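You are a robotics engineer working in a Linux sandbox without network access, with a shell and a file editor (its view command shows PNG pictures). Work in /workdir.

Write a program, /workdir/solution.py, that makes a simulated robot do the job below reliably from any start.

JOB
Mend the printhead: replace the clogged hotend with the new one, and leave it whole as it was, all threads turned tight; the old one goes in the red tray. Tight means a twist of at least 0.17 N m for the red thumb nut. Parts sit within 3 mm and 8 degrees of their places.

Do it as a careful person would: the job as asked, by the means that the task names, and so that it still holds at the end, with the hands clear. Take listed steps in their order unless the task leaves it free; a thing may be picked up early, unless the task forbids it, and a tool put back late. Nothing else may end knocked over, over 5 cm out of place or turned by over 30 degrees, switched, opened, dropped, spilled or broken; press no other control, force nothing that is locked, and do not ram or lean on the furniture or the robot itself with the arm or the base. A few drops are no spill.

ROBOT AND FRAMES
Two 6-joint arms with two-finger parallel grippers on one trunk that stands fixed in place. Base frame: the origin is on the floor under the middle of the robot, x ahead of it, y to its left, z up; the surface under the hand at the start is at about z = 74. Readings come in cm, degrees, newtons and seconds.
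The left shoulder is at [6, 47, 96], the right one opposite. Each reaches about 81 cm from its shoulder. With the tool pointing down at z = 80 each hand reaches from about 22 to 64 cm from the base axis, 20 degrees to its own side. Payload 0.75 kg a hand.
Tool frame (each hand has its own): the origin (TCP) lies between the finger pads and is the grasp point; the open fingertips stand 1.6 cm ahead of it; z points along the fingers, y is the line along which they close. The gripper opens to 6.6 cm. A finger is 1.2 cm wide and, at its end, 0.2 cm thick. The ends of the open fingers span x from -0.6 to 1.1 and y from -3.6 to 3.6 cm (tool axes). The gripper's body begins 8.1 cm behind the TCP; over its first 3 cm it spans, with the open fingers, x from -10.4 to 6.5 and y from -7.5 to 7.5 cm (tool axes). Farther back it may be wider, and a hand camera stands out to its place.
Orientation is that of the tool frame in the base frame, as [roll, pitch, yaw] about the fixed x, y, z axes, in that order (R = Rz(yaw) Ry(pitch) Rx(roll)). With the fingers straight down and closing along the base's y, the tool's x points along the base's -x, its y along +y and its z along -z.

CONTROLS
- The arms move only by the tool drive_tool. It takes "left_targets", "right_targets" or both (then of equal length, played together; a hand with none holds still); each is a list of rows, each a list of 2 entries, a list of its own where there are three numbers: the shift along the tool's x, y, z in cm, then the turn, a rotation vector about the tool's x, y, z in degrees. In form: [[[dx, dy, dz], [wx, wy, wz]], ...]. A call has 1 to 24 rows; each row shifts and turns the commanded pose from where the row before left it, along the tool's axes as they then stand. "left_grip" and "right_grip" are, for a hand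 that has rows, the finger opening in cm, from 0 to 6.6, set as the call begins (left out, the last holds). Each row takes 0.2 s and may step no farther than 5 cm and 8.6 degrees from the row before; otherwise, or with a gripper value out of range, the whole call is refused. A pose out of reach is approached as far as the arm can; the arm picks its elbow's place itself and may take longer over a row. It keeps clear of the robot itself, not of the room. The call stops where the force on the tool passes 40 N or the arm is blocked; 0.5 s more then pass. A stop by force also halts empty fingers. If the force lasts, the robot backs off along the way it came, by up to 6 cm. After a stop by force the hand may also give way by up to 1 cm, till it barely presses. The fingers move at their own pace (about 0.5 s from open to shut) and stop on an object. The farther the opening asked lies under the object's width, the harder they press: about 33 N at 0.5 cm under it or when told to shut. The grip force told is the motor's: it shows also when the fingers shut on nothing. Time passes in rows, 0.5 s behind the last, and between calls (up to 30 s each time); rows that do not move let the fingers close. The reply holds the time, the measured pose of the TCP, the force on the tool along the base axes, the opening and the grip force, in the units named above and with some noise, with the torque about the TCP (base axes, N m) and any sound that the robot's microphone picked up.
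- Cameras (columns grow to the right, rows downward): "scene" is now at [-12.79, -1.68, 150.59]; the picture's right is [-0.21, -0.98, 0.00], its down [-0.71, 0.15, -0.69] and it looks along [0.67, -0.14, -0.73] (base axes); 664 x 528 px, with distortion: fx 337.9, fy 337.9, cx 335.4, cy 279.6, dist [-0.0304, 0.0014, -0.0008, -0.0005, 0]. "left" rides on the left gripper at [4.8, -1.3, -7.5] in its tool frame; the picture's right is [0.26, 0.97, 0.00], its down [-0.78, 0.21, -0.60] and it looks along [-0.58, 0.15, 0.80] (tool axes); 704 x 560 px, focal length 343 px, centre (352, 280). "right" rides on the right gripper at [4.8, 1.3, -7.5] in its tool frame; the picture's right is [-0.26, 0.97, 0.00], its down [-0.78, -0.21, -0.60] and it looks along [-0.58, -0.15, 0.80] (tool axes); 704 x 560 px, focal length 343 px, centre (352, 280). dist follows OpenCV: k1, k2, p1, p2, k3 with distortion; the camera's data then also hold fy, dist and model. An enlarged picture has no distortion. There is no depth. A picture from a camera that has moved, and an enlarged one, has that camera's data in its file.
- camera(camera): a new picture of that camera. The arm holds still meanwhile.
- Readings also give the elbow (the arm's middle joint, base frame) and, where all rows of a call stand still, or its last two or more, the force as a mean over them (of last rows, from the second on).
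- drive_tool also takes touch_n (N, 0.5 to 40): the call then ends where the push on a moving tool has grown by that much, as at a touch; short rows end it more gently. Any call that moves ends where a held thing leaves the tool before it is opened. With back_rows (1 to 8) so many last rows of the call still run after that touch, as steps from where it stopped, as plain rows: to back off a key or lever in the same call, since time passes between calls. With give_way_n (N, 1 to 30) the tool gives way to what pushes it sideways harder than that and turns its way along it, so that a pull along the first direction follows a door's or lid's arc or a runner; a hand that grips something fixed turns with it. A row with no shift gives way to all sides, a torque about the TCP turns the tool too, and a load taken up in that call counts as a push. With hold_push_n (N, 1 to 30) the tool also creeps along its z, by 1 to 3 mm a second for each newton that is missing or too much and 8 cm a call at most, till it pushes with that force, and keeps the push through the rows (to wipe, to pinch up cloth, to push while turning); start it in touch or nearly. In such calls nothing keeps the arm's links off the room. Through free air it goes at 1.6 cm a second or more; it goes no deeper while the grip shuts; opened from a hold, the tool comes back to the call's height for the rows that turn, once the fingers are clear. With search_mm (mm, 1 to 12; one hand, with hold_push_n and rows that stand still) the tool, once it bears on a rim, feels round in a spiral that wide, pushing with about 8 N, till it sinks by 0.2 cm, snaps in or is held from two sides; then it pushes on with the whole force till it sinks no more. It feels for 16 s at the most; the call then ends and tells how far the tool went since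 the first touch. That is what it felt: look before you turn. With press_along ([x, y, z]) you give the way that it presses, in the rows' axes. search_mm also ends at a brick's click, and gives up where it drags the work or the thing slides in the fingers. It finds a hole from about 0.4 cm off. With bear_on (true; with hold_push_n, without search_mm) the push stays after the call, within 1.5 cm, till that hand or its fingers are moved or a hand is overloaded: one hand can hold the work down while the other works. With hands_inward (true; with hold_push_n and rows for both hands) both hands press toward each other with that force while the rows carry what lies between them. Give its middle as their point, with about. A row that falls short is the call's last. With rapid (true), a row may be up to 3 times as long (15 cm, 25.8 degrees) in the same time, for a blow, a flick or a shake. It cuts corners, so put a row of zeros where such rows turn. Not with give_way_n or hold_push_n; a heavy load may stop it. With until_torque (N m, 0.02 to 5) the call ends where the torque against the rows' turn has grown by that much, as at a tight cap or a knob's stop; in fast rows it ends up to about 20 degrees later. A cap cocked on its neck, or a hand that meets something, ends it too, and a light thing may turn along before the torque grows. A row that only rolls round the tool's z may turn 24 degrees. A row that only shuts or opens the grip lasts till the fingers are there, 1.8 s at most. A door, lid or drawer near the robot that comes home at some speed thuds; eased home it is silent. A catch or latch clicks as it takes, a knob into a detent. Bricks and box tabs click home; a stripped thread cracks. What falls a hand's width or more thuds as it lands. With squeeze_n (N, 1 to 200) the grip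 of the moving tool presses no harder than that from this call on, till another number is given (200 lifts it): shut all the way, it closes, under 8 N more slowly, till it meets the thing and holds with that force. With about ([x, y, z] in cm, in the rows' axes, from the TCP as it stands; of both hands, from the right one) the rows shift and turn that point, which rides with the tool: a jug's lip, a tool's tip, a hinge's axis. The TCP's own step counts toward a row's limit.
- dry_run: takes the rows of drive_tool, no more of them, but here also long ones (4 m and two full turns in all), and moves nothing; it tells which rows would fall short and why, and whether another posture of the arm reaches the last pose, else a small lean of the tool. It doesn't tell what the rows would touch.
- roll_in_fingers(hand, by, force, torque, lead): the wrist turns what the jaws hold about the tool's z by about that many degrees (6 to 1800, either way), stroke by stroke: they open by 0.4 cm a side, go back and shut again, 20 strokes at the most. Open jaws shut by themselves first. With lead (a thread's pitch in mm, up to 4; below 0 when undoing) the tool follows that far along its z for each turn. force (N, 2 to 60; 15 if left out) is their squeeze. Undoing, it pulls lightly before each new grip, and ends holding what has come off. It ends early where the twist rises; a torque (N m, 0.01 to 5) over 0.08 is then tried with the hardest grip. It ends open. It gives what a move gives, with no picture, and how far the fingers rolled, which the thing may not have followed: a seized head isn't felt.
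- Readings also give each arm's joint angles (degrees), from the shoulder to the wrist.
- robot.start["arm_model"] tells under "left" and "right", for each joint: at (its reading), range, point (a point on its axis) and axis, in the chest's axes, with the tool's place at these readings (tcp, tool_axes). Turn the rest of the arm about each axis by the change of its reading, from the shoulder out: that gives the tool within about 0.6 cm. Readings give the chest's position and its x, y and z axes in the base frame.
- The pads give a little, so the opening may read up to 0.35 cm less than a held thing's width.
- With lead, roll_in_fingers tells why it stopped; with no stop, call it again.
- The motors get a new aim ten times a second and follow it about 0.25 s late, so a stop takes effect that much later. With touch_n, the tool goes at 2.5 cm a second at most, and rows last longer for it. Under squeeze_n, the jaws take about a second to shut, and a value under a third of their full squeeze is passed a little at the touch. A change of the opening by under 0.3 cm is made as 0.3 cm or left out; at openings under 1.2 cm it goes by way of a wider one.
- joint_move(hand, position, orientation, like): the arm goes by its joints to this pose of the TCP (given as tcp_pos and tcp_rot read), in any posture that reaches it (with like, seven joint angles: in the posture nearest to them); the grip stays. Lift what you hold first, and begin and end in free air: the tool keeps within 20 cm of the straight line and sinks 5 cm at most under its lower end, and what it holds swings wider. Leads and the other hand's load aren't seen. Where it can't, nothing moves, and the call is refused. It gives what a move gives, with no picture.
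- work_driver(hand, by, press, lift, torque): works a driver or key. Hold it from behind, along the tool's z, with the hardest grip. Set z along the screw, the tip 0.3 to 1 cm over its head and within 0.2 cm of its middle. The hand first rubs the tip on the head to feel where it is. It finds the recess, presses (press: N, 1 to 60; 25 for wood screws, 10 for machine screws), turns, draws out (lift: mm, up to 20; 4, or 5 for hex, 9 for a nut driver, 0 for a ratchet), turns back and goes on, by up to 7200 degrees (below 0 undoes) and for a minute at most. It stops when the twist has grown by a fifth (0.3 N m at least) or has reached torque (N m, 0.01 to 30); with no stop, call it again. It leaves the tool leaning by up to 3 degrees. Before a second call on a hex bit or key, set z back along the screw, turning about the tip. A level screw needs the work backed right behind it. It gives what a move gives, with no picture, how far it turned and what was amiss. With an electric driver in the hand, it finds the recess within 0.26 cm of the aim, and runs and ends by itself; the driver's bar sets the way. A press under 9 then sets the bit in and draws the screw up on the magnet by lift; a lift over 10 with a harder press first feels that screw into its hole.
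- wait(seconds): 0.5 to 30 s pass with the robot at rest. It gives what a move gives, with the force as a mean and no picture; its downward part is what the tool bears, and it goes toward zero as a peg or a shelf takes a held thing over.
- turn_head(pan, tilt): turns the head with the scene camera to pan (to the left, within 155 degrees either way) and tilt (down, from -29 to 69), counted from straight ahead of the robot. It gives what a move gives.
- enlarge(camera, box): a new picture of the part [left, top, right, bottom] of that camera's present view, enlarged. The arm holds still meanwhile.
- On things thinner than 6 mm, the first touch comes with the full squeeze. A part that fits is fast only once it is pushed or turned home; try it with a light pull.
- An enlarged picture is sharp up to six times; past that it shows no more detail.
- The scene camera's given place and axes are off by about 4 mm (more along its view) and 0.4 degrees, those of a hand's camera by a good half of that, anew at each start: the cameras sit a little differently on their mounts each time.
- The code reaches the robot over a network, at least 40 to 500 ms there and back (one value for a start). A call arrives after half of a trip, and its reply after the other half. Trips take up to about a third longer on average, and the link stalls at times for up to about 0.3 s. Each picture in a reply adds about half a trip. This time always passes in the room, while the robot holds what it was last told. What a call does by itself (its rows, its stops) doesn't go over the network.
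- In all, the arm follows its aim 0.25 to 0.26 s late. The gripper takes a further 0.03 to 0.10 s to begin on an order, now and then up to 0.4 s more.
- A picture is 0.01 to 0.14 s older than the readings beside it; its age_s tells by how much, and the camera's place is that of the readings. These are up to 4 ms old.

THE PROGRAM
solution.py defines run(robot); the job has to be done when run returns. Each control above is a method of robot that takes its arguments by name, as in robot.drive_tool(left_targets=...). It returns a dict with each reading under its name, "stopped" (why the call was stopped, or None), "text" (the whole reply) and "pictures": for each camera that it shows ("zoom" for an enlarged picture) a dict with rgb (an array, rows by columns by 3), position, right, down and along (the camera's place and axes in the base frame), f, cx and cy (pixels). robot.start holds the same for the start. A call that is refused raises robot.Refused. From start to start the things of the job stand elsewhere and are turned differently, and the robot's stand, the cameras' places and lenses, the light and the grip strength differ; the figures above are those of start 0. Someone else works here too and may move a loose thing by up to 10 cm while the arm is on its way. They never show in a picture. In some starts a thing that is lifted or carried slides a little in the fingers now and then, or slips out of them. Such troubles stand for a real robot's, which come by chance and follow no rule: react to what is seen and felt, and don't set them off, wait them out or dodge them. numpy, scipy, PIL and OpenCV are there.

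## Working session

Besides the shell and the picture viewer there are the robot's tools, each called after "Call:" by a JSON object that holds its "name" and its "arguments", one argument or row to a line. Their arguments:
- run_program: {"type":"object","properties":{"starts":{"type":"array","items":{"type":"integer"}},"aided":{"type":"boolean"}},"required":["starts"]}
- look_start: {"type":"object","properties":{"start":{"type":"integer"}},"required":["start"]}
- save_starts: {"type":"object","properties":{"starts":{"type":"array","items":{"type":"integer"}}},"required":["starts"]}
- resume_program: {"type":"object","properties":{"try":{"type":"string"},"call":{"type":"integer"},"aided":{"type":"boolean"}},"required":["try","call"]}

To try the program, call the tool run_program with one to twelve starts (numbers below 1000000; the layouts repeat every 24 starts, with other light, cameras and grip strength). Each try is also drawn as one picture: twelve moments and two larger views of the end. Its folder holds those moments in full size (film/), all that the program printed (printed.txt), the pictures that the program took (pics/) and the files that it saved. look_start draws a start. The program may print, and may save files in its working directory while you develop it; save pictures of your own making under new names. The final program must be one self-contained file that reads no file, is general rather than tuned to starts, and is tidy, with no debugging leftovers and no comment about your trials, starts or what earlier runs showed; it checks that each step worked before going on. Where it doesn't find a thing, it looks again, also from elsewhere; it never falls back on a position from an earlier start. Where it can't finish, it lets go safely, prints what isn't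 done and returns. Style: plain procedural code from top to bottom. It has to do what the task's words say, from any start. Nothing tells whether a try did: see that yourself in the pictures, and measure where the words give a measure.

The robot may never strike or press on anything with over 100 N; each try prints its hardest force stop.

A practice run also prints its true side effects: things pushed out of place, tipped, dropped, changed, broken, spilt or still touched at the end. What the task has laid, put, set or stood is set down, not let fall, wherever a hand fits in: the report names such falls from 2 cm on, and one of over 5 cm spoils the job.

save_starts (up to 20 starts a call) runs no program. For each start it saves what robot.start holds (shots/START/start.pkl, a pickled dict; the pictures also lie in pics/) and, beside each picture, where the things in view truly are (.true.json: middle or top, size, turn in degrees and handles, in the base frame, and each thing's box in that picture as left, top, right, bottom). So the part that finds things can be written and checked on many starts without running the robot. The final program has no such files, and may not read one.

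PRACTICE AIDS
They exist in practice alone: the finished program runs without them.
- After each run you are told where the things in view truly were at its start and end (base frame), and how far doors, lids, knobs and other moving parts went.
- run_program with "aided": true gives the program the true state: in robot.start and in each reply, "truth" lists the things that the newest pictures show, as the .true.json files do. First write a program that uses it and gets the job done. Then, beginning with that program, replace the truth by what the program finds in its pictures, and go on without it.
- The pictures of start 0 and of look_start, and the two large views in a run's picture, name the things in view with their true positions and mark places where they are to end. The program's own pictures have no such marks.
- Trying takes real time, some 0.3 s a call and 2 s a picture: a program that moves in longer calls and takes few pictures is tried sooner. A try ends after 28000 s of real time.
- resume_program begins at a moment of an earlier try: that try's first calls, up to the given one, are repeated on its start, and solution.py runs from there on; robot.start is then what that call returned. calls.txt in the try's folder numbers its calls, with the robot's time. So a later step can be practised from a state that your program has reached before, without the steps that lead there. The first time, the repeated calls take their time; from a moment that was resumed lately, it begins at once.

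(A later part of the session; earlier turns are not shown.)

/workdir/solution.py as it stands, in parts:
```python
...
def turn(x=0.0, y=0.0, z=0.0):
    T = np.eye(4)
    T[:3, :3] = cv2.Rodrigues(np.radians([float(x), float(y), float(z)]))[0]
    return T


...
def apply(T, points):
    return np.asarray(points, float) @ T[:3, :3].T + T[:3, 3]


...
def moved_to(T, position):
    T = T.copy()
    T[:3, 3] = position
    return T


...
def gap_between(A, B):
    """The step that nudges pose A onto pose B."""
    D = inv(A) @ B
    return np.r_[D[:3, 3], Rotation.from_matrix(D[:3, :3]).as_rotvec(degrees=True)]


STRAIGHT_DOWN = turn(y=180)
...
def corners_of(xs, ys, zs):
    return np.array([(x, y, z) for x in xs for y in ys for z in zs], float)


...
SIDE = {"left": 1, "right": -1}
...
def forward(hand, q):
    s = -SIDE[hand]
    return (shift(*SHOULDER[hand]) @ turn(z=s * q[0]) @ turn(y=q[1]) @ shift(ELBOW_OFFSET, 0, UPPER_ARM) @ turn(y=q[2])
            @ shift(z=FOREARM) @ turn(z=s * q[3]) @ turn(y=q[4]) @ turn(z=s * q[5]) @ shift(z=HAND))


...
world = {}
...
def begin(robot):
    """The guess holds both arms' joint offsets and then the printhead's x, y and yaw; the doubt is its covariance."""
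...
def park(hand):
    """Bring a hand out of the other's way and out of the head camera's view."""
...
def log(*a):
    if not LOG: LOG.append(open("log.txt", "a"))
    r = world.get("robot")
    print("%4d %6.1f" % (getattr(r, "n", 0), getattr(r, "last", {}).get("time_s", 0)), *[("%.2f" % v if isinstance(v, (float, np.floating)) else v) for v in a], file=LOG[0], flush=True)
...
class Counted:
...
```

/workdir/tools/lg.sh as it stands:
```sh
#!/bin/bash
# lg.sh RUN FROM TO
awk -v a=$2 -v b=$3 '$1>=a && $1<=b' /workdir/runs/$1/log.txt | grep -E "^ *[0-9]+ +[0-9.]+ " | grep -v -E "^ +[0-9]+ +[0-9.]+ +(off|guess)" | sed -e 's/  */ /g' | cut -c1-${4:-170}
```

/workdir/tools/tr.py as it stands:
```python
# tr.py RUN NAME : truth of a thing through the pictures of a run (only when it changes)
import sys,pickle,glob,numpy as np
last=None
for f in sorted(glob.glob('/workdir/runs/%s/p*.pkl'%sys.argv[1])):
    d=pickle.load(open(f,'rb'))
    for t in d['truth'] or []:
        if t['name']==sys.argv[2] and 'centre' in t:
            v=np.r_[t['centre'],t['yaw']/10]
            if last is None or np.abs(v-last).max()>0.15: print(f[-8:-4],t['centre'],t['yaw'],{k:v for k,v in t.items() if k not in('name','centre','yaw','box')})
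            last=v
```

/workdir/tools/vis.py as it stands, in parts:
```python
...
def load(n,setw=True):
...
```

```bash
cd /workdir && ls runs/025_start44/film runs/025_start44 | head -60; cat runs/025_start44/printed.txt; sed -n 705,718p runs/019_start3/log.txt | cut -c1-330
```

```text
runs/025_start44:
calls.txt
ck_off_first_nut.pkl
ck_off_second_nut.pkl
ck_step1.pkl
ck_step2.pkl
ck_step3.pkl
ck_step4.pkl
ck_step5.pkl
ck_step6.pkl
film
film.png
log.txt
moves.pkl
p001.pkl
p002.pkl
p003.pkl
p004.pkl
p005.pkl
p006.pkl
p007.pkl
p008.pkl
p009.pkl
p010.pkl
p011.pkl
p012.pkl
p013.pkl
p014.pkl
p015.pkl
p016.pkl
p017.pkl
p018.pkl
p019.pkl
p020.pkl
p021.pkl
p022.pkl
p023.pkl
p024.pkl
p025.pkl
p026.pkl
p027.pkl
p028.pkl
p029.pkl
p030.pkl
p031.pkl
p032.pkl
p033.pkl
p034.pkl
p035.pkl
p036.pkl
p037.pkl
p038.pkl
p039.pkl
p040.pkl
pics
printed.txt
solution.py

runs/025_start44/film:
00_0s.png
Trying again: the left hand met something.
Trying again: the left hand met something.
Trying again: the left hand met something.
Trying again: the left hand met something.
Trying again: the left hand met something.
Trying again: the left hand met something.
Stopped: it went wrong too often. Not done: put the old hotend in the tray, fit the new hotend, fit the cover, tighten the first nut, tighten the second nut, put the printhead back, check the tray.
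Trying again: the left hand met something.
Trying again: the left hand met something.
Trying again: the left hand met something.
Trying again: the left hand met something.
Trying again: the left hand met something.
Trying again: the left hand met something.
The hands could not be drawn clear: it went wrong too often.
 274  384.2   guess cover [23.   20.22 75.72] 39.92 90.16 0.47 0.18
 274  384.2   guess cover [22.64 20.17 75.48] 159.83 89.86 0.48 0.17
 274  384.2   guess cover [24.29 21.09 76.11] -77.80 179.79 0.78 0.51
 274  384.2   guess cover [22.13 21.23 76.09] 38.25 179.88 0.70 0.27
 274  384.2   guess cover [22.05 21.3  76.1 ] 57.20 179.92 0.73 0.46
 274  384.2   guess cover [22.39 21.54 76.09] 18.94 179.91 0.62 0.18
 274  384.2   guess cover [22.7  20.5  77.61] -99.70 89.89 0.66 0.28
 274  384.2   guess cover [22.68 20.12 77.36] -119.73 90.07 0.60 0.14
 274  384.2   guess cover [22.28 20.58 77.22] -80.06 90.73 0.56 0.37
 274  384.2   guess cover [23.06 20.19 77.61] -140.13 90.05 0.53 0.14
 275  387.7   l 10  pos [20.19 24.39 84.84] spin 4 F [-4.1, 4.7, 4.0] Tz 0.06 gap 5.46  left hand out of reach, approached as far as the arm can: row 10 (row 10: the arm would meet the robot's body; short by 0.4 cm and 1.0 degrees)
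 275  387.7      off [ 0.36  0.2   0.03 -0.86  0.34 -0.59] 
 276  387.7 [p060]
 276  387.7   guess cover [21.16 18.97 76.6 ] -40.19 0.31 0.39 0.09
```

View /workdir/runs/025_start44/film.png

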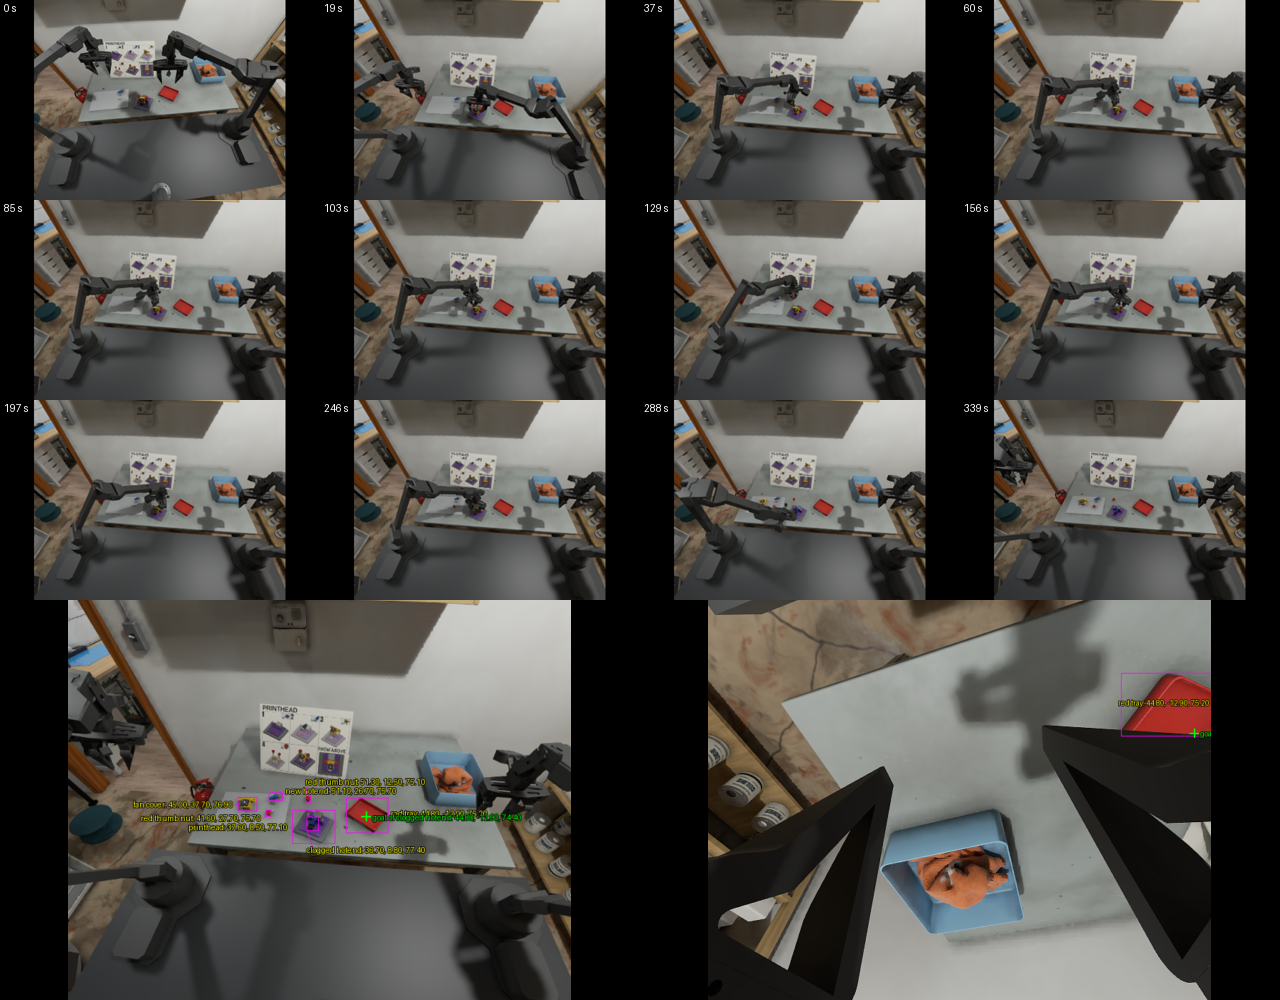

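```bash
cd /workdir && ls runs/025_start44/film; sed -n 372,410p runs/025_start44/log.txt | grep -v "^  " | cut -c1-300; cat tools/build.sh; ls exp | tail
```

```text
00_0s.png
01_19s.png
02_37s.png
03_60s.png
04_85s.png
05_103s.png
06_129s.png
07_156s.png
08_197s.png
09_246s.png
10_288s.png
11_339s.png
<run_path>.Mishap: the left hand met something

 171  286.8   l 1  pos [30.07 11.68 86.1 ] spin -70 F [2.6, -5.3, -3.6] Tz -0.16 gap 3.07 0N  
 172  287.6   l 1 {'left_grip': 3.1} pos [30.07 11.73 86.08] spin -70 F [3.8, -6.3, -4.4] Tz -0.16 gap 3.07 0N  
 173  289.2   l 5  pos [26.43 13.27 90.99] spin -79 F [2.1, -6.0, -2.8] Tz -0.16 gap 3.07 0N  
 173  289.2      off [ 0.21 -0.13 -2.79 -0.06 -0.34 -0.78]  play [0.14 0.74 0.45 0.19 0.28 0.23] sag [ 0.12  0.89 -0.34 -0.63  0.66  0.46]
 174  290.1   l 1  pos [25.   13.87 92.98] spin -83 F [1.7, -6.0, -2.0] Tz -0.18 gap 3.07 0N  
 174  290.1 MISHAP the left hand met something Traceback (most recent call last):
<run_path>.Mishap: the left hand met something

 174  290.1 hold old hotend left 2.10 26.91 lean 43.11 42.00 [ 45.27 -12.71  75.49] tilt 1.17 0.00
 175  292.7   l 6 {'left_grip': 6.6} pos [31.05 11.72 85.39] spin -67 F [-3.5, 5.5, 3.1] Tz 0.14 gap 6.57 0N  
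 175  292.7      off [-0.07 -0.55 -2.5  -0.   -1.09 -1.1 ]  play [0.14 0.74 0.45 0.19 0.28 0.23] sag [ 0.12  0.89 -0.34 -0.63  0.66  0.46]
 176  293.9   l 3 {'left_grip': 6.6} pos [32.04 10.67 83.01] spin -60 F [-2.4, 5.1, 6.3] Tz 0.07 gap 6.57 0N  
 176  293.9      off [-0.07  0.11 -0.6  -0.53 -0.29  0.09]  play [0.14 0.88 0.49 0.2  0.28 0.28] sag [ 1.24 -3.38  2.11  5.07  1.35 -3.52]
 177  293.9 [p039]
 177  293.9    measure printhead printhead 0.96 innov [ 0.02  0.02  0.02 -0.11 -0.01 -0.07] [38.05  8.6  74.02]
 177  293.9    measure old hotend printhead 0.79 innov [-0.   -0.01 -0.   -0.57  0.4  -0.18] ('home', [-0.01, 0.01, 0.0, 0.54, 0.78, -0.14])
 178  295.2   l 3 {'left_grip': 3.1} pos [32.16 10.56 82.95] spin -60 F [-2.2, 4.3, 3.6] Tz 0.05 gap 4.19 0N  left hand out of reach, approached as far as the arm can: row 2 (row 2: the arm would meet the robot's body; short by 1.5 cm and 0.0 degrees)
 178  295.2      off [-0.1   0.13 -3.48 -0.89  0.22 -0.17]  play [0.14 0.9  0.5  0.2  0.28 0.29] sag [ 1.51 -4.08  2.58  5.72  1.13 -4.08]
 179  296.0   l 1  pos [30.08 10.79 85.63] spin -65 F [3.1, -5.7, -4.3] Tz -0.13 gap 3.10 0N  
#!/bin/bash
# build.sh EXPFILE|- [RUN CHECKPOINT]
cd /workdir; E=$1; [ "$E" = - ] && E=/dev/null; cat src/[a-z]_*.py $E > solution.py
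if [ -n "$2" ]; then python3 -c "
import base64,zlib,pickle,glob
f=glob.glob('runs/$2*/ck_$3.pkl')[0]; b=open(f,'rb').read(); print(f,'call',pickle.loads(b)[0])
open('solution.py','a').write('\nSAVED=%r\n'%base64.b64encode(zlib.compress(b)))"; fi
python3 -m py_compile solution.py; python3 -m pyflakes solution.py 2>/dev/null | head
e12.py
e13.py
e14.py
e3.py
e4.py
e5.py
e6.py
e7.py
e8.py
e9.py
```

```bash
cd /workdir && cp solution.py old/solution_025.py && mkdir -p old/src_025 && cp src/*.py old/src_025/ && cat > exp/e15.py <<'EOF'

def run(robot):
    import re, json
    begin(Counted(robot))
    for h in SIDE: park(h)
    out = []
    for hand, y in (("left", 12), ("right", -12), ("left", 30)):
        A = forward(hand, world[hand]["aim"])
        for spin in (0, 90, 180, -90):
            for lean in (0, 20, 42):
                if (hand, y) != ("left", 12) and lean == 20: continue
                for x in (20, 24, 28, 32, 36, 40):
                    R = turn(y=-lean) @ turn(z=spin - 40 * SIDE[hand] * 0) @ STRAIGHT_DOWN
                    B = moved_to(R, [x, y, 95]); C = moved_to(R, [x, y, 72])
                    rows = [gap_between(A, B).reshape(2, 3).tolist(), gap_between(B, C).reshape(2, 3).tolist()]
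                    try:
                        r = robot.dry_run(**{hand + "_targets": rows})
                        t = r["text"]
                    except robot.Refused as e:
                        t = "REFUSED " + str(e)
                    out.append((hand, y, spin, lean, x, t))
                    log(hand, y, spin, lean, x, t.replace("\n", " | ")[:400])
    json.dump(out, open("dry.json", "w"))
EOF
tools/build.sh exp/e15.py
```

```text
(no output)
```

Call:
{"name": "run_program", "arguments": {
  "starts": [44]
}}

```text
start 44: the program ran to its end; ended at 20 s after 170 calls; force stops 0; side effects: none; picture: runs/026_start44/film.png
truly, at the start (base frame, cm): printhead middle [37.6, 8.5, 77.1], turned -110.0 degrees; new hotend middle [51.0, 26.8, 75.7], turned 29.0 degrees; fan cover middle [37.5, 8.5, 78.1], turned -110.0 degrees; red thumb nut middle [40.0, 10.9, 80.6], turned -110.0 degrees; red thumb nut middle [37.8, 5.1, 80.6], turned -110.0 degrees; clogged hotend middle [36.7, 8.8, 77.4], turned -110.0 degrees; red tray top [44.8, -12.9, 74.4], turned -125.0 degrees; spares board middle [43.9, 35.5, 75.1], turned -89.0 degrees; red tray middle [44.8, -12.9, 75.2], turned -125.0 degrees
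truly, at the end (base frame, cm): printhead middle [37.6, 8.5, 77.1], turned -110.0 degrees; new hotend middle [51.0, 26.8, 75.7], turned 29.0 degrees; fan cover middle [37.5, 8.5, 78.1], turned -110.0 degrees; red thumb nut middle [40.0, 10.9, 80.6], turned -110.0 degrees; red thumb nut middle [37.8, 5.1, 80.6], turned -110.0 degrees; clogged hotend middle [36.7, 8.8, 77.4], turned -110.0 degrees; red tray top [44.8, -12.9, 74.4], turned -125.0 degrees; spares board middle [43.9, 35.5, 75.1], turned -89.0 degrees; red tray middle [44.8, -12.9, 75.2], turned -125.0 degrees
```

```bash
cd /workdir && tools/build.sh - && head -3 runs/026_start44/log.txt | cut -c1-200; python3 - <<'EOF'
import json,re
d=json.load(open('runs/026_start44/dry.json'))
for r in d[:3]: print(r)
import collections
tab=collections.OrderedDict()
for h,y,s,l,x,t in d:
    m=re.findall(r"row (\d): ([^;]*); short by ([\d.]+)",t)
    tab.setdefault((h,y,s,l),[]).append("%d:"%x+",".join("r%s %s %s"%(a,'body' if 'body' in b else b[:18],c) for a,b,c in m))
for k,v in tab.items(): print(k," | ".join(v))
EOF
```

```text
   1    2.0   l 7  pos [ 28.15  41.99 102.12] spin 12 F [4.5, -1.6, 3.2] Tz -0.02 gap 6.60 0N  
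   1    2.0      off [-0.15 -0.01 -0.12  0.41 -0.56  0.08]  play [0.06 0.75 0.2  0.1  0.15 0.2 ] sag [0. 0. 0. 0. 0. 0.]
   2    4.6   r 10  pos [ 27.83 -41.69 102.29] spin 13 F [3.8, 1.1, 2.2] Tz -0.02 gap 6.60 0N  
['left', 12, 0, 0, 20, "left hand would fall short: row 2 (row 2: the arm would meet the robot's body; short by 6.5 cm and 0.0 degrees; no clear posture reaches the last pose from here; it does with the tool turned by [0.0, 30.0, 0.0] degrees about the base axes)"]
['left', 12, 0, 0, 24, 'every row is in reach']
['left', 12, 0, 0, 28, 'every row is in reach']
('left', 12, 0, 0) 20:r2 body 6.5 | 24: | 28: | 32: | 36: | 40:
('left', 12, 0, 20) 20:r2 body 8.9 | 24:r2 body 6.6 | 28: | 32: | 36: | 40:
('left', 12, 0, 42) 20:r2 body 10.8 | 24:r2 body 9.9 | 28:r2 body 3.8 | 32: | 36: | 40:
('left', 12, 90, 0) 20:r2 body 12.7 | 24:r2 body 3.6 | 28: | 32: | 36: | 40:
('left', 12, 90, 20) 20:r1 joint 6 at its end 0.5 | 24:r2 joint 6 at its end 17.3 | 28:r2 joint 6 at its end 10.4 | 32:r2 joint 6 at its end 4.5 | 36: | 40:
('left', 12, 90, 42) 20:r1 joint 6 at its end 5.9 | 24:r1 joint 6 at its end 4.8 | 28:r1 joint 6 at its end 3.7 | 32:r1 joint 6 at its end 2.5 | 36:r1 joint 6 at its end 1.5 | 40:r2 joint 6 at its end 22.6
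('left', 12, 180, 0) 20:r2 body 5.8 | 24:r2 body 1.4 | 28:r2 body 0.4 | 32: | 36: | 40:
('left', 12, 180, 20) 20:r2 body 9.0 | 24:r2 body 5.7 | 28:r2 body 5.6 | 32:r2 body 3.7 | 36: | 40:
('left', 12, 180, 42) 20:r2 body 11.2 | 24:r2 body 11.0 | 28:r2 body 11.0 | 32:r2 body 10.8 | 36: | 40:
('left', 12, -90, 0) 20:r2 body 12.7 | 24:r2 body 3.6 | 28: | 32: | 36: | 40:
('left', 12, -90, 20) 20:r2 body 13.6 | 24:r2 body 9.1 | 28: | 32: | 36: | 40:
('left', 12, -90, 42) 20:r2 body 13.8 | 24:r2 body 12.0 | 28:r2 body 10.2 | 32: | 36: | 40:
('right', -12, 0, 0) 20:r2 body 6.8 | 24: | 28: | 32: | 36: | 40:
('right', -12, 0, 42) 20:r2 body 10.8 | 24:r2 body 9.8 | 28:r2 body 3.5 | 32: | 36: | 40:
('right', -12, 90, 0) 20:r2 body 12.5 | 24:r2 body 3.4 | 28: | 32: | 36: | 40:
('right', -12, 90, 42) 20:r2 body 13.8 | 24:r2 body 12.0 | 28:r2 body 10.2 | 32: | 36: | 40:
('right', -12, 180, 0) 20:r2 body 6.3 | 24:r2 body 1.3 | 28:r2 body 0.7 | 32: | 36: | 40:
('right', -12, 180, 42) 20:r2 body 10.9 | 24:r2 body 10.9 | 28:r2 body 10.8 | 32:r2 body 10.6 | 36: | 40:
('right', -12, -90, 0) 20:r2 body 12.5 | 24:r2 body 3.4 | 28: | 32: | 36: | 40:
('right', -12, -90, 42) 20:r1 joint 6 at its end 5.8 | 24:r1 joint 6 at its end 4.6 | 28:r1 joint 6 at its end 3.5 | 32:r1 joint 6 at its end 2.7 | 36:r1 joint 6 at its end 1.6 | 40:r2 joint 6 at its end 23.1
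('left', 30, 0, 0) 20:r2 body 7.0 | 24: | 28: | 32: | 36: | 40:
('left', 30, 0, 42) 20:r2 body 10.9 | 24:r2 body 10.0 | 28:r2 joint 6 at its end 4.2 | 32:r2 joint 6 at its end 2.4 | 36: | 40:
('left', 30, 90, 0) 20:r2 body 12.8 | 24:r2 body 3.7 | 28: | 32: | 36: | 40:
('left', 30, 90, 42) 20:r1 joint 6 at its end 2.2 | 24:r1 joint 6 at its end 1.3 | 28:r1 joint 6 at its end 0.8 | 32:r1 joint 6 at its end 0.3 | 36:r2 joint 6 at its end 22.4 | 40:r2 joint 6 at its end 20.8
('left', 30, 180, 0) 20:r2 body 6.1 | 24:r2 body 1.7 | 28:r2 body 0.7 | 32: | 36: | 40:
('left', 30, 180, 42) 20:r2 body 11.3 | 24:r2 body 11.3 | 28:r2 body 11.2 | 32:r2 body 10.9 | 36: | 40:
('left', 30, -90, 0) 20:r2 body 12.8 | 24:r2 body 3.7 | 28: | 32: | 36: | 40:
('left', 30, -90, 42) 20:r2 body 14.1 | 24:r2 body 12.2 | 28:r2 body 10.4 | 32: | 36: | 40:
```

```bash
cd /workdir && cat > /tmp/b.py <<'EOF'
import json,re,sys
exec(open('solution.py').read())
d=json.load(open('runs/026_start44/dry.json'))
P=np.r_[corners_of((-10.4,6.5),(-7.5,7.5),(-8.1,-12)),corners_of((0,),(-4,4),(1.7,-3))]
for X0,Z0 in ((19,84),(20,84.5),(21,85)):
  print(X0,Z0)
  s=[]
  for h,y,sp,l,x,t in d:
    if 'joint 6' in t or y!=12: continue
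    m=re.findall(r"short by ([\d.]+)",t); act=72+float(m[0]) if m else 72
    R = turn(y=-l) @ turn(z=sp) @ STRAIGHT_DOWN
    pred=72
    for z in np.arange(95,72,-0.1):
        Q=apply(moved_to(R,[x,y,z]),P)
        if ((Q[:,0]<X0)&(Q[:,2]<Z0)).any(): pred=z;break
    if act>72 or pred>72: s.append("%d/%d/%d %.0f:%.0f%s"%(sp,l,x,act,pred,' !!' if pred<act and act>74.5 else ''))
  print(' | '.join(s))
EOF
python3 /tmp/b.py; tools/lg.sh 025_start38 205 220 230 | grep -v "^ *[0-9]* *[0-9.]* *guess" | head -70
```

```text
19 84
0/0/20 78:76 !! | 0/0/24 72:76 | 0/20/20 81:81 | 0/20/24 79:79 | 0/20/28 72:75 | 0/42/20 83:82 !! | 0/42/24 82:82 | 0/42/28 76:82 | 90/0/20 85:86 | 90/0/24 76:76 | 180/0/20 78:76 !! | 180/0/24 73:76 | 180/0/28 72:76 | 180/20/20 81:81 | 180/20/24 78:80 | 180/20/28 78:80 | 180/20/32 76:76 | 180/42/20 83:85 | 180/42/24 83:85 | 180/42/28 83:85 | 180/42/32 83:85 | -90/0/20 85:86 | -90/0/24 76:76 | -90/20/20 86:87 | -90/20/24 81:79 !! | -90/20/28 72:79 | -90/42/20 86:88 | -90/42/24 84:83 !! | -90/42/28 82:83 | -90/42/32 72:80
20 84.5
0/0/20 78:76 !! | 0/0/24 72:76 | 0/20/20 81:82 | 0/20/24 79:79 | 0/20/28 72:79 | 0/42/20 83:83 | 0/42/24 82:83 | 0/42/28 76:83 | 0/42/32 72:80 | 90/0/20 85:86 | 90/0/24 76:76 | 180/0/20 78:76 !! | 180/0/24 73:76 | 180/0/28 72:76 | 180/20/20 81:82 | 180/20/24 78:80 | 180/20/28 78:80 | 180/20/32 76:80 | 180/42/20 83:85 | 180/42/24 83:85 | 180/42/28 83:85 | 180/42/32 83:85 | -90/0/20 85:86 | -90/0/24 76:76 | -90/20/20 86:87 | -90/20/24 81:83 | -90/20/28 72:79 | -90/42/20 86:88 | -90/42/24 84:85 | -90/42/28 82:83 | -90/42/32 72:81
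21 85
0/0/20 78:87 | 0/0/24 72:77 | 0/20/20 81:87 | 0/20/24 79:80 | 0/20/28 72:80 | 0/42/20 83:83 | 0/42/24 82:83 | 0/42/28 76:83 | 0/42/32 72:80 | 90/0/20 85:87 | 90/0/24 76:87 | 90/0/28 72:77 | 180/0/20 78:87 | 180/0/24 73:77 | 180/0/28 72:77 | 180/20/20 81:87 | 180/20/24 78:81 | 180/20/28 78:81 | 180/20/32 76:81 | 180/42/20 83:86 | 180/42/24 83:86 | 180/42/28 83:86 | 180/42/32 83:86 | 180/42/36 72:83 | -90/0/20 85:87 | -90/0/24 76:87 | -90/0/28 72:77 | -90/20/20 86:88 | -90/20/24 81:88 | -90/20/28 72:80 | -90/20/32 72:76 | -90/42/20 86:89 | -90/42/24 84:85 | -90/42/28 82:84 | -90/42/32 72:81
 205 349.6 l 11 {'left_grip': 6.6} pos [46.47 27.09 83.46] spin 2 F [-7.1, 3.9, 1.0] Tz 0.04 gap 6.60 0N 
 206 349.6 [p047]
 206 349.6 measure new hotend table 0.75 innov [ 0.01 -0.02 0.05 -0.35 -0.81 0.19] [51.36 27.08 75.72]
 206 349.6 hold new hotend left 2.10 1.63 lean 11.93 9.46 [37.54 -3.44 77.4 ] tilt 14.06 0.00
 207 353.2 l 6 {'left_grip': 6.6} pos [49.86 26.99 82.62] spin -15 F [7.6, -3.9, -3.0] Tz 0.06 gap 6.60 0N 
 208 353.2 [p048]
 208 353.2 measure new hotend table 0.78 innov [-0.04 0.03 -0.02 0.53 2.39 0.29] [51.41 27.09 75.71]
 209 354.8 l 1 {'left_grip': 3.1} pos [51.05 26.03 81.34] spin -10 F [-0.2, -1.9, 17.6] Tz 0.14 gap 4.18 0N 
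 210 355.7 l 1 pos [51.01 25.81 81.28] spin -10 F [3.0, -2.5, 2.4] Tz 0.01 gap 3.15 0N 
 210 355.7 MISHAP the left hand met something Traceback (most recent call last):
 211 356.5 l 1 pos [51.01 25.81 81.29] spin -10 F [1.0, -0.7, 2.6] Tz 0.01 gap 3.12 0N 
 212 357.4 l 1 {'left_grip': 3.12} pos [51.01 25.81 81.29] spin -10 F [1.1, -1.2, 1.2] Tz 0.01 gap 3.12 0N 
 213 359.0 l 5 pos [49.85 25.92 84.52] spin -10 F [5.1, -1.7, -4.2] Tz -0.07 gap 3.15 0N 
 213 359.0 hold new hotend left 2.10 1.90 lean 12.33 10.91 [37.54 -3.44 77.4 ] tilt 16.45 0.00
 214 360.4 l 1 {'left_grip': 6.6} pos [50.08 27.1 82.81] spin -15 F [-6.4, 3.2, 0.5] Tz -0.05 gap 6.60 0N 
 215 360.4 [p049]
 215 360.4 measure new hotend table 0.72 innov [ 0.01 -0.01 -0.06 0.36 -0.11 0.15] [51.42 27.1 75.65]
 216 362.6 l 3 {'left_grip': 3.1} pos [51.17 26.39 81.17] spin -15 F [-7.6, 2.8, 16.9] Tz -0.02 gap 3.10 0N 
 217 363.5 l 1 pos [51.17 26.38 81.22] spin -16 F [-1.5, 1.7, 0.0] Tz -0.05 gap 3.08 0N 
 217 363.5 MISHAP the left hand met something Traceback (most recent call last):
 218 364.4 l 1 pos [51.18 26.34 81.23] spin -16 F [3.4, -0.8, 0.1] Tz 0.03 gap 3.08 0N 
 219 365.3 l 1 {'left_grip': 3.1} pos [51.19 26.34 81.23] spin -16 F [1.3, -0.3, -0.1] Tz 0.05 gap 3.10 0N 
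 220 366.9 l 5 pos [50.32 26.48 84.65] spin -16 F [7.0, -2.9, -3.1] Tz -0.03 gap 3.10 0N 
 220 366.9 hold new hotend left 2.10 1.93 lean 12.60 10.83 [37.54 -3.44 77.4 ] tilt 16.35 0.00
```

```bash
cd /workdir && tools/lg.sh 025_start38 220 232 230 | head -50; ls runs/025_start38/film; cat tools/show.py | head -30; python3 tools/show.py 3 0.6 025_start38/p047 025_start38/p048 025_start38/p049
```

```text
 220 366.9 l 5 pos [50.32 26.48 84.65] spin -16 F [7.0, -2.9, -3.1] Tz -0.03 gap 3.10 0N 
 220 366.9 hold new hotend left 2.10 1.93 lean 12.60 10.83 [37.54 -3.44 77.4 ] tilt 16.35 0.00
 221 368.4 l 1 {'left_grip': 6.6} pos [49.9 26.96 82.67] spin -15 F [1.2, -0.6, 3.2] Tz 0.06 gap 6.60 0N 
 222 368.4 [p050]
 222 368.4 measure new hotend table 0.81 innov [ -0.79 -0.09 -0.12 -0.71 -28.8 9.13] [51.92 27.72 75.76]
 222 368.4 hold new hotend left 2.10 1.70 lean 12.32 8.78 [37.54 -3.44 77.4 ] tilt 12.64 0.00
 223 370.9 l 5 {'left_grip': 6.6} pos [51.73 29.35 82.78] spin -27 F [-7.7, 0.9, 0.8] Tz 0.00 gap 6.60 0N 
 224 370.9 [p051]
 224 370.9 measure new hotend table 0.81 innov [-0.07 -0.05 0.01 -0.69 -1.14 0.12] [51.92 27.8 75.75]
 225 372.9 l 3 {'left_grip': 3.1} pos [52.01 28.64 79.87] spin -28 F [-4.5, 1.8, 1.8] Tz -0.04 gap 3.65 0N 
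 226 372.9 [p052]
 226 372.9 measure new hotend table 0.78 innov [ 0.02 -0.01 -0.01 -0.79 0.47 0.14] [51.9 27.8 75.75]
 227 374.6 l 1 pos [51.82 28.55 78.9 ] spin -28 F [-7.3, 2.8, 1.8] Tz 0.08 gap 3.15 0N 
 228 376.0 l 4 pos [51.98 27.81 76.88] spin -27 F [-5.8, 2.0, 3.2] Tz -0.08 gap 3.15 0N 
 229 376.9 l 1 pos [51.65 27.99 76.58] spin -27 F [8.2, -3.0, -3.9] Tz -0.10 gap 3.15 0N 
 230 377.7 l 1 pos [51.84 28.03 76.81] spin -28 F [0.5, 0.2, -4.0] Tz 0.04 gap 3.15 0N 
 231 378.7 l 1 pos [51.87 27.96 76.84] spin -28 F [5.8, -1.2, -1.2] Tz -0.08 gap 3.15 0N 
 232 379.8 l 1 {'squeeze_n': 200, 'left_grip': 0.0} pos [51.87 27.99 76.82] spin -28 F [6.2, -1.3, -0.2] Tz -0.04 gap 2.05 34N 
00_0s.png
01_37s.png
02_74s.png
03_98s.png
04_140s.png
05_197s.png
06_274s.png
07_379s.png
08_524s.png
09_614s.png
10_720s.png
11_729s.png
exec(open('/workdir/tools/vis.py').read())
import sys
ims=[]
for n in sys.argv[3:]:
    d,pic=load(n); im=((pic['rgb'][:,:,::-1]/255.)**0.75*255).astype(np.uint8).copy(); cv2.putText(im,n[-4:],(3,24),0,0.9,(0,255,255),2); ims.append(im)
grid(ims,int(sys.argv[1]),sc=float(sys.argv[2]))
```

View /workdir/view/a.png

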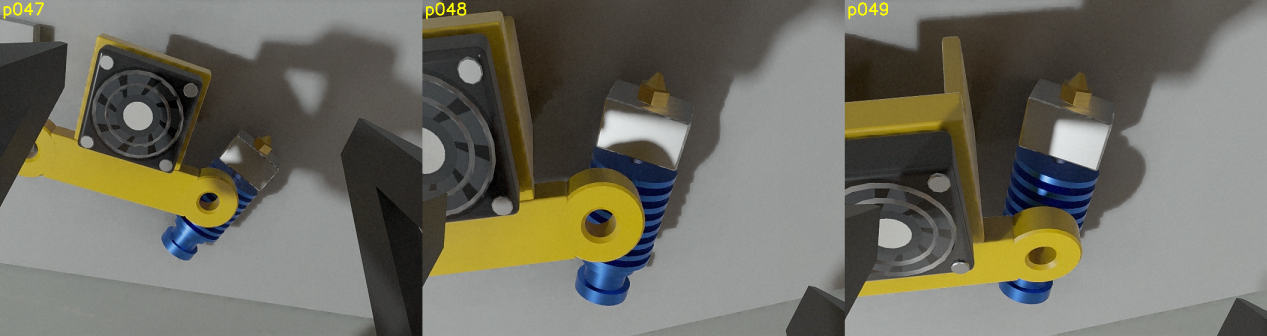

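View /workdir/runs/025_start38/film/07_379s.png

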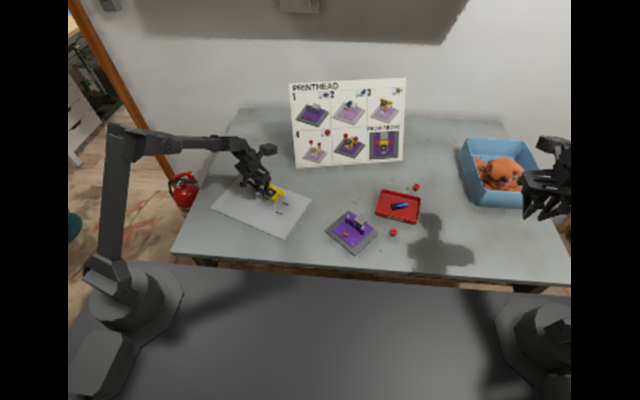

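```bash
cd /workdir && for n in "new hotend" "fan cover" "red thumb nut"; do echo $n; python3 tools/tr.py 025_start38 "$n" | cut -c1-160 | tail -14; done
```

```text
new hotend
p001 [50.8, 27.2, 75.7] -136.0 {'size': [2.2, 6.1, 2.2], 'tilt': 15, 'foot_top_z': [74.3, 77.0]}
p039 [51.0, 27.1, 75.7] -136.0 {'size': [2.2, 6.1, 2.2], 'tilt': 15, 'foot_top_z': [74.4, 77.1]}
p050 [51.5, 27.7, 75.7] -127.0 {'size': [2.2, 6.1, 2.2], 'tilt': 13, 'foot_top_z': [74.4, 77.0]}
p053 [51.4, 27.8, 78.8] -126.0 {'size': [2.2, 6.1, 2.2], 'tilt': 12, 'foot_top_z': [77.5, 80.1]}
p054 [37.7, -3.2, 83.3] -130.0 {'size': [2.2, 6.1, 2.2], 'tilt': 1, 'foot_top_z': [82.1, 84.4]}
p055 [37.4, -3.2, 79.0] -130.0 {'size': [2.2, 6.1, 2.2], 'tilt': 1, 'foot_top_z': [77.8, 80.1]}
p056 [37.3, -3.3, 77.4] -130.0 {'size': [2.2, 6.1, 2.2], 'tilt': 2, 'foot_top_z': [76.3, 78.5]}
p085 [37.3, -3.6, 77.4] -130.0 {'size': [2.2, 6.1, 2.2], 'tilt': 0, 'foot_top_z': [76.3, 78.5]}
p094 [38.7, -1.5, 77.4] -133.0 {'size': [2.2, 6.1, 2.2], 'tilt': 0, 'foot_top_z': [76.3, 78.5]}
fan cover
p020 [38.0, -3.8, 78.1] -130.0 {'size': [8.2, 5.1, 4.6], 'tilt': 0, 'foot_top_z': [75.8, 80.5]}
p037 [37.8, -3.5, 80.4] -130.0 {'size': [8.2, 5.1, 4.6], 'tilt': 0, 'foot_top_z': [78.1, 82.7]}
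p038 [47.0, 20.0, 79.8] -120.0 {'size': [8.2, 5.1, 4.6], 'tilt': 0, 'foot_top_z': [77.4, 82.1]}
p039 [47.2, 19.7, 76.9] -120.0 {'size': [8.2, 5.1, 4.6], 'tilt': 0, 'foot_top_z': [74.6, 79.2]}
p047 [47.1, 24.7, 76.9] -118.0 {'size': [8.2, 5.1, 4.6], 'tilt': 0, 'foot_top_z': [74.6, 79.2]}
p049 [48.1, 24.7, 77.0] -118.0 {'size': [8.2, 5.1, 4.6], 'tilt': 18, 'foot_top_z': [74.0, 80.0]}
p050 [50.2, 24.4, 76.9] -119.0 {'size': [8.2, 5.1, 4.6], 'tilt': 0, 'foot_top_z': [74.6, 79.2]}
p053 [49.3, 23.0, 76.9] -121.0 {'size': [8.2, 5.1, 4.6], 'tilt': 0, 'foot_top_z': [74.6, 79.2]}
p062 [49.3, 22.9, 80.0] -121.0 {'size': [8.2, 5.1, 4.6], 'tilt': 0, 'foot_top_z': [77.7, 82.3]}
p063 [38.2, -3.8, 83.5] -130.0 {'size': [8.2, 5.1, 4.6], 'tilt': 0, 'foot_top_z': [81.1, 85.8]}
p064 [38.0, -3.7, 79.9] -130.0 {'size': [8.2, 5.1, 4.6], 'tilt': 1, 'foot_top_z': [77.5, 82.2]}
p065 [38.0, -3.9, 78.2] -130.0 {'size': [8.2, 5.1, 4.6], 'tilt': 0, 'foot_top_z': [75.8, 80.5]}
p085 [37.9, -4.2, 78.1] -130.0 {'size': [8.2, 5.1, 4.6], 'tilt': 0, 'foot_top_z': [75.8, 80.4]}
p094 [39.3, -2.1, 78.1] -132.0 {'size': [8.2, 5.1, 4.6], 'tilt': 0, 'foot_top_z': [75.8, 80.4]}
red thumb nut
p090 [41.0, -2.7, 80.6] 64.0 {'size': [2.4, 2.4, 2.3], 'tilt': 0, 'foot_top_z': [79.4, 81.7]}
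p090 [37.0, -7.5, 80.7] -102.0 {'size': [2.4, 2.4, 2.3], 'tilt': 0, 'foot_top_z': [79.5, 81.8]}
p091 [41.0, -2.7, 80.6] 64.0 {'size': [2.4, 2.4, 2.3], 'tilt': 0, 'foot_top_z': [79.4, 81.7]}
p091 [37.0, -7.5, 80.6] 33.0 {'size': [2.4, 2.4, 2.3], 'tilt': 0, 'foot_top_z': [79.4, 81.7]}
p092 [41.0, -2.7, 80.6] 64.0 {'size': [2.4, 2.4, 2.3], 'tilt': 0, 'foot_top_z': [79.4, 81.7]}
p092 [37.0, -7.5, 80.6] 33.0 {'size': [2.4, 2.4, 2.3], 'tilt': 0, 'foot_top_z': [79.4, 81.7]}
p093 [41.0, -2.7, 80.6] 64.0 {'size': [2.4, 2.4, 2.3], 'tilt': 0, 'foot_top_z': [79.4, 81.7]}
p093 [37.0, -7.5, 80.6] 33.0 {'size': [2.4, 2.4, 2.3], 'tilt': 0, 'foot_top_z': [79.4, 81.7]}
p094 [42.5, -0.8, 80.6] 61.0 {'size': [2.4, 2.4, 2.3], 'tilt': 0, 'foot_top_z': [79.4, 81.7]}
p094 [38.3, -5.3, 80.6] 31.0 {'size': [2.4, 2.4, 2.3], 'tilt': 0, 'foot_top_z': [79.4, 81.7]}
p095 [42.5, -0.8, 80.6] 61.0 {'size': [2.4, 2.4, 2.3], 'tilt': 0, 'foot_top_z': [79.4, 81.7]}
p095 [38.3, -5.3, 80.6] 31.0 {'size': [2.4, 2.4, 2.3], 'tilt': 0, 'foot_top_z': [79.4, 81.7]}
p096 [42.5, -0.8, 80.6] 61.0 {'size': [2.4, 2.4, 2.3], 'tilt': 0, 'foot_top_z': [79.4, 81.7]}
p096 [38.3, -5.3, 80.6] 31.0 {'size': [2.4, 2.4, 2.3], 'tilt': 0, 'foot_top_z': [79.4, 81.7]}
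```

```bash
cd /workdir && grep -v "^  \|^$\|^<run" runs/025_start37/log.txt | awk '$1<=26' | grep -v " off \[" | cut -c1-150 | awk '{if ($3=="guess") {k=$1" "$4; if (c[k]++<2) print} else print}' | head -40; echo; grep -n "MISHAP\|hold \|set down" runs/025_start37/log.txt | cut -c1-170; for n in "red tray" "clogged hotend"; do python3 tools/tr.py 025_start37 "$n" | cut -c1-160 | tail -14; done
```

```text
204:  96  179.5 set down at [ 0.21 -0.04 -0.13]
316: 153  294.7 set down at [0.05 0.04 0.08]
323: 156  298.5 hold cover left 3.47 2.42 lean 0.00 0.00 [46.5  10.5  76.55] tilt 0.00 0.00
366: 177  331.2 set down at [ 0.28 -0.27  0.16]
373: 180  334.9 hold old hotend right 2.10 0.09 lean 0.00 0.00 [ 46.45 -18.68  75.49] tilt 0.00 0.00
420: 201  364.6 MISHAP the tray is not where it was Traceback (most recent call last):
444: 208  375.0 set down at [0.19 0.17 0.2 ]
450: 211  378.7 hold old hotend right 2.10 1.22 lean 9.07 9.00 [ 47.   -15.38  75.49] tilt 18.07 0.00
480: 227  397.8 MISHAP the old hotend slipped out of the fingers Traceback (most recent call last):
553: 237  412.6 MISHAP no hand can take the old hotend to its place Traceback (most recent call last):
622: 247  443.3 MISHAP no hand can take the old hotend to its place Traceback (most recent call last):
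691: 257  473.8 MISHAP the old hotend is not where it was Traceback (most recent call last):
710: 260  479.1 MISHAP no hand can take the old hotend to its place Traceback (most recent call last):
p001 [47.2, -16.9, 75.2] -84.0 {'size': [14.0, 11.0, 2.5], 'tilt': 0, 'foot_top_z': [74.0, 76.5]}
p001 [29.9, 0.1, 77.4] -73.0 {'size': [2.2, 6.1, 2.2], 'tilt': 0, 'foot_top_z': [76.3, 78.5]}
p032 [30.1, -0.1, 77.4] -72.0 {'size': [2.2, 6.1, 2.2], 'tilt': 0, 'foot_top_z': [76.3, 78.5]}
p037 [30.3, -0.1, 77.4] -70.0 {'size': [2.2, 6.1, 2.2], 'tilt': 0, 'foot_top_z': [76.3, 78.5]}
p047 [30.2, 0.2, 80.3] -72.0 {'size': [2.2, 6.1, 2.2], 'tilt': 0, 'foot_top_z': [79.2, 81.5]}
p048 [46.3, -18.9, 79.4] -99.0 {'size': [2.2, 6.1, 2.2], 'tilt': 1, 'foot_top_z': [78.2, 80.6]}
p049 [56.4, -29.4, 78.2] -120.0 {'size': [2.2, 6.1, 2.2], 'tilt': 0, 'foot_top_z': [77.1, 79.3]}
p050 [56.3, -29.9, 75.1] -121.0 {'size': [2.2, 6.1, 2.2], 'tilt': 18, 'foot_top_z': [73.7, 76.5]}
p053 [56.4, -29.8, 78.3] -120.0 {'size': [2.2, 6.1, 2.2], 'tilt': 17, 'foot_top_z': [76.9, 79.7]}
p054 [50.7, -21.2, 76.1] -125.0 {'size': [2.2, 6.1, 2.2], 'tilt': 24, 'foot_top_z': [73.9, 78.3]}
```

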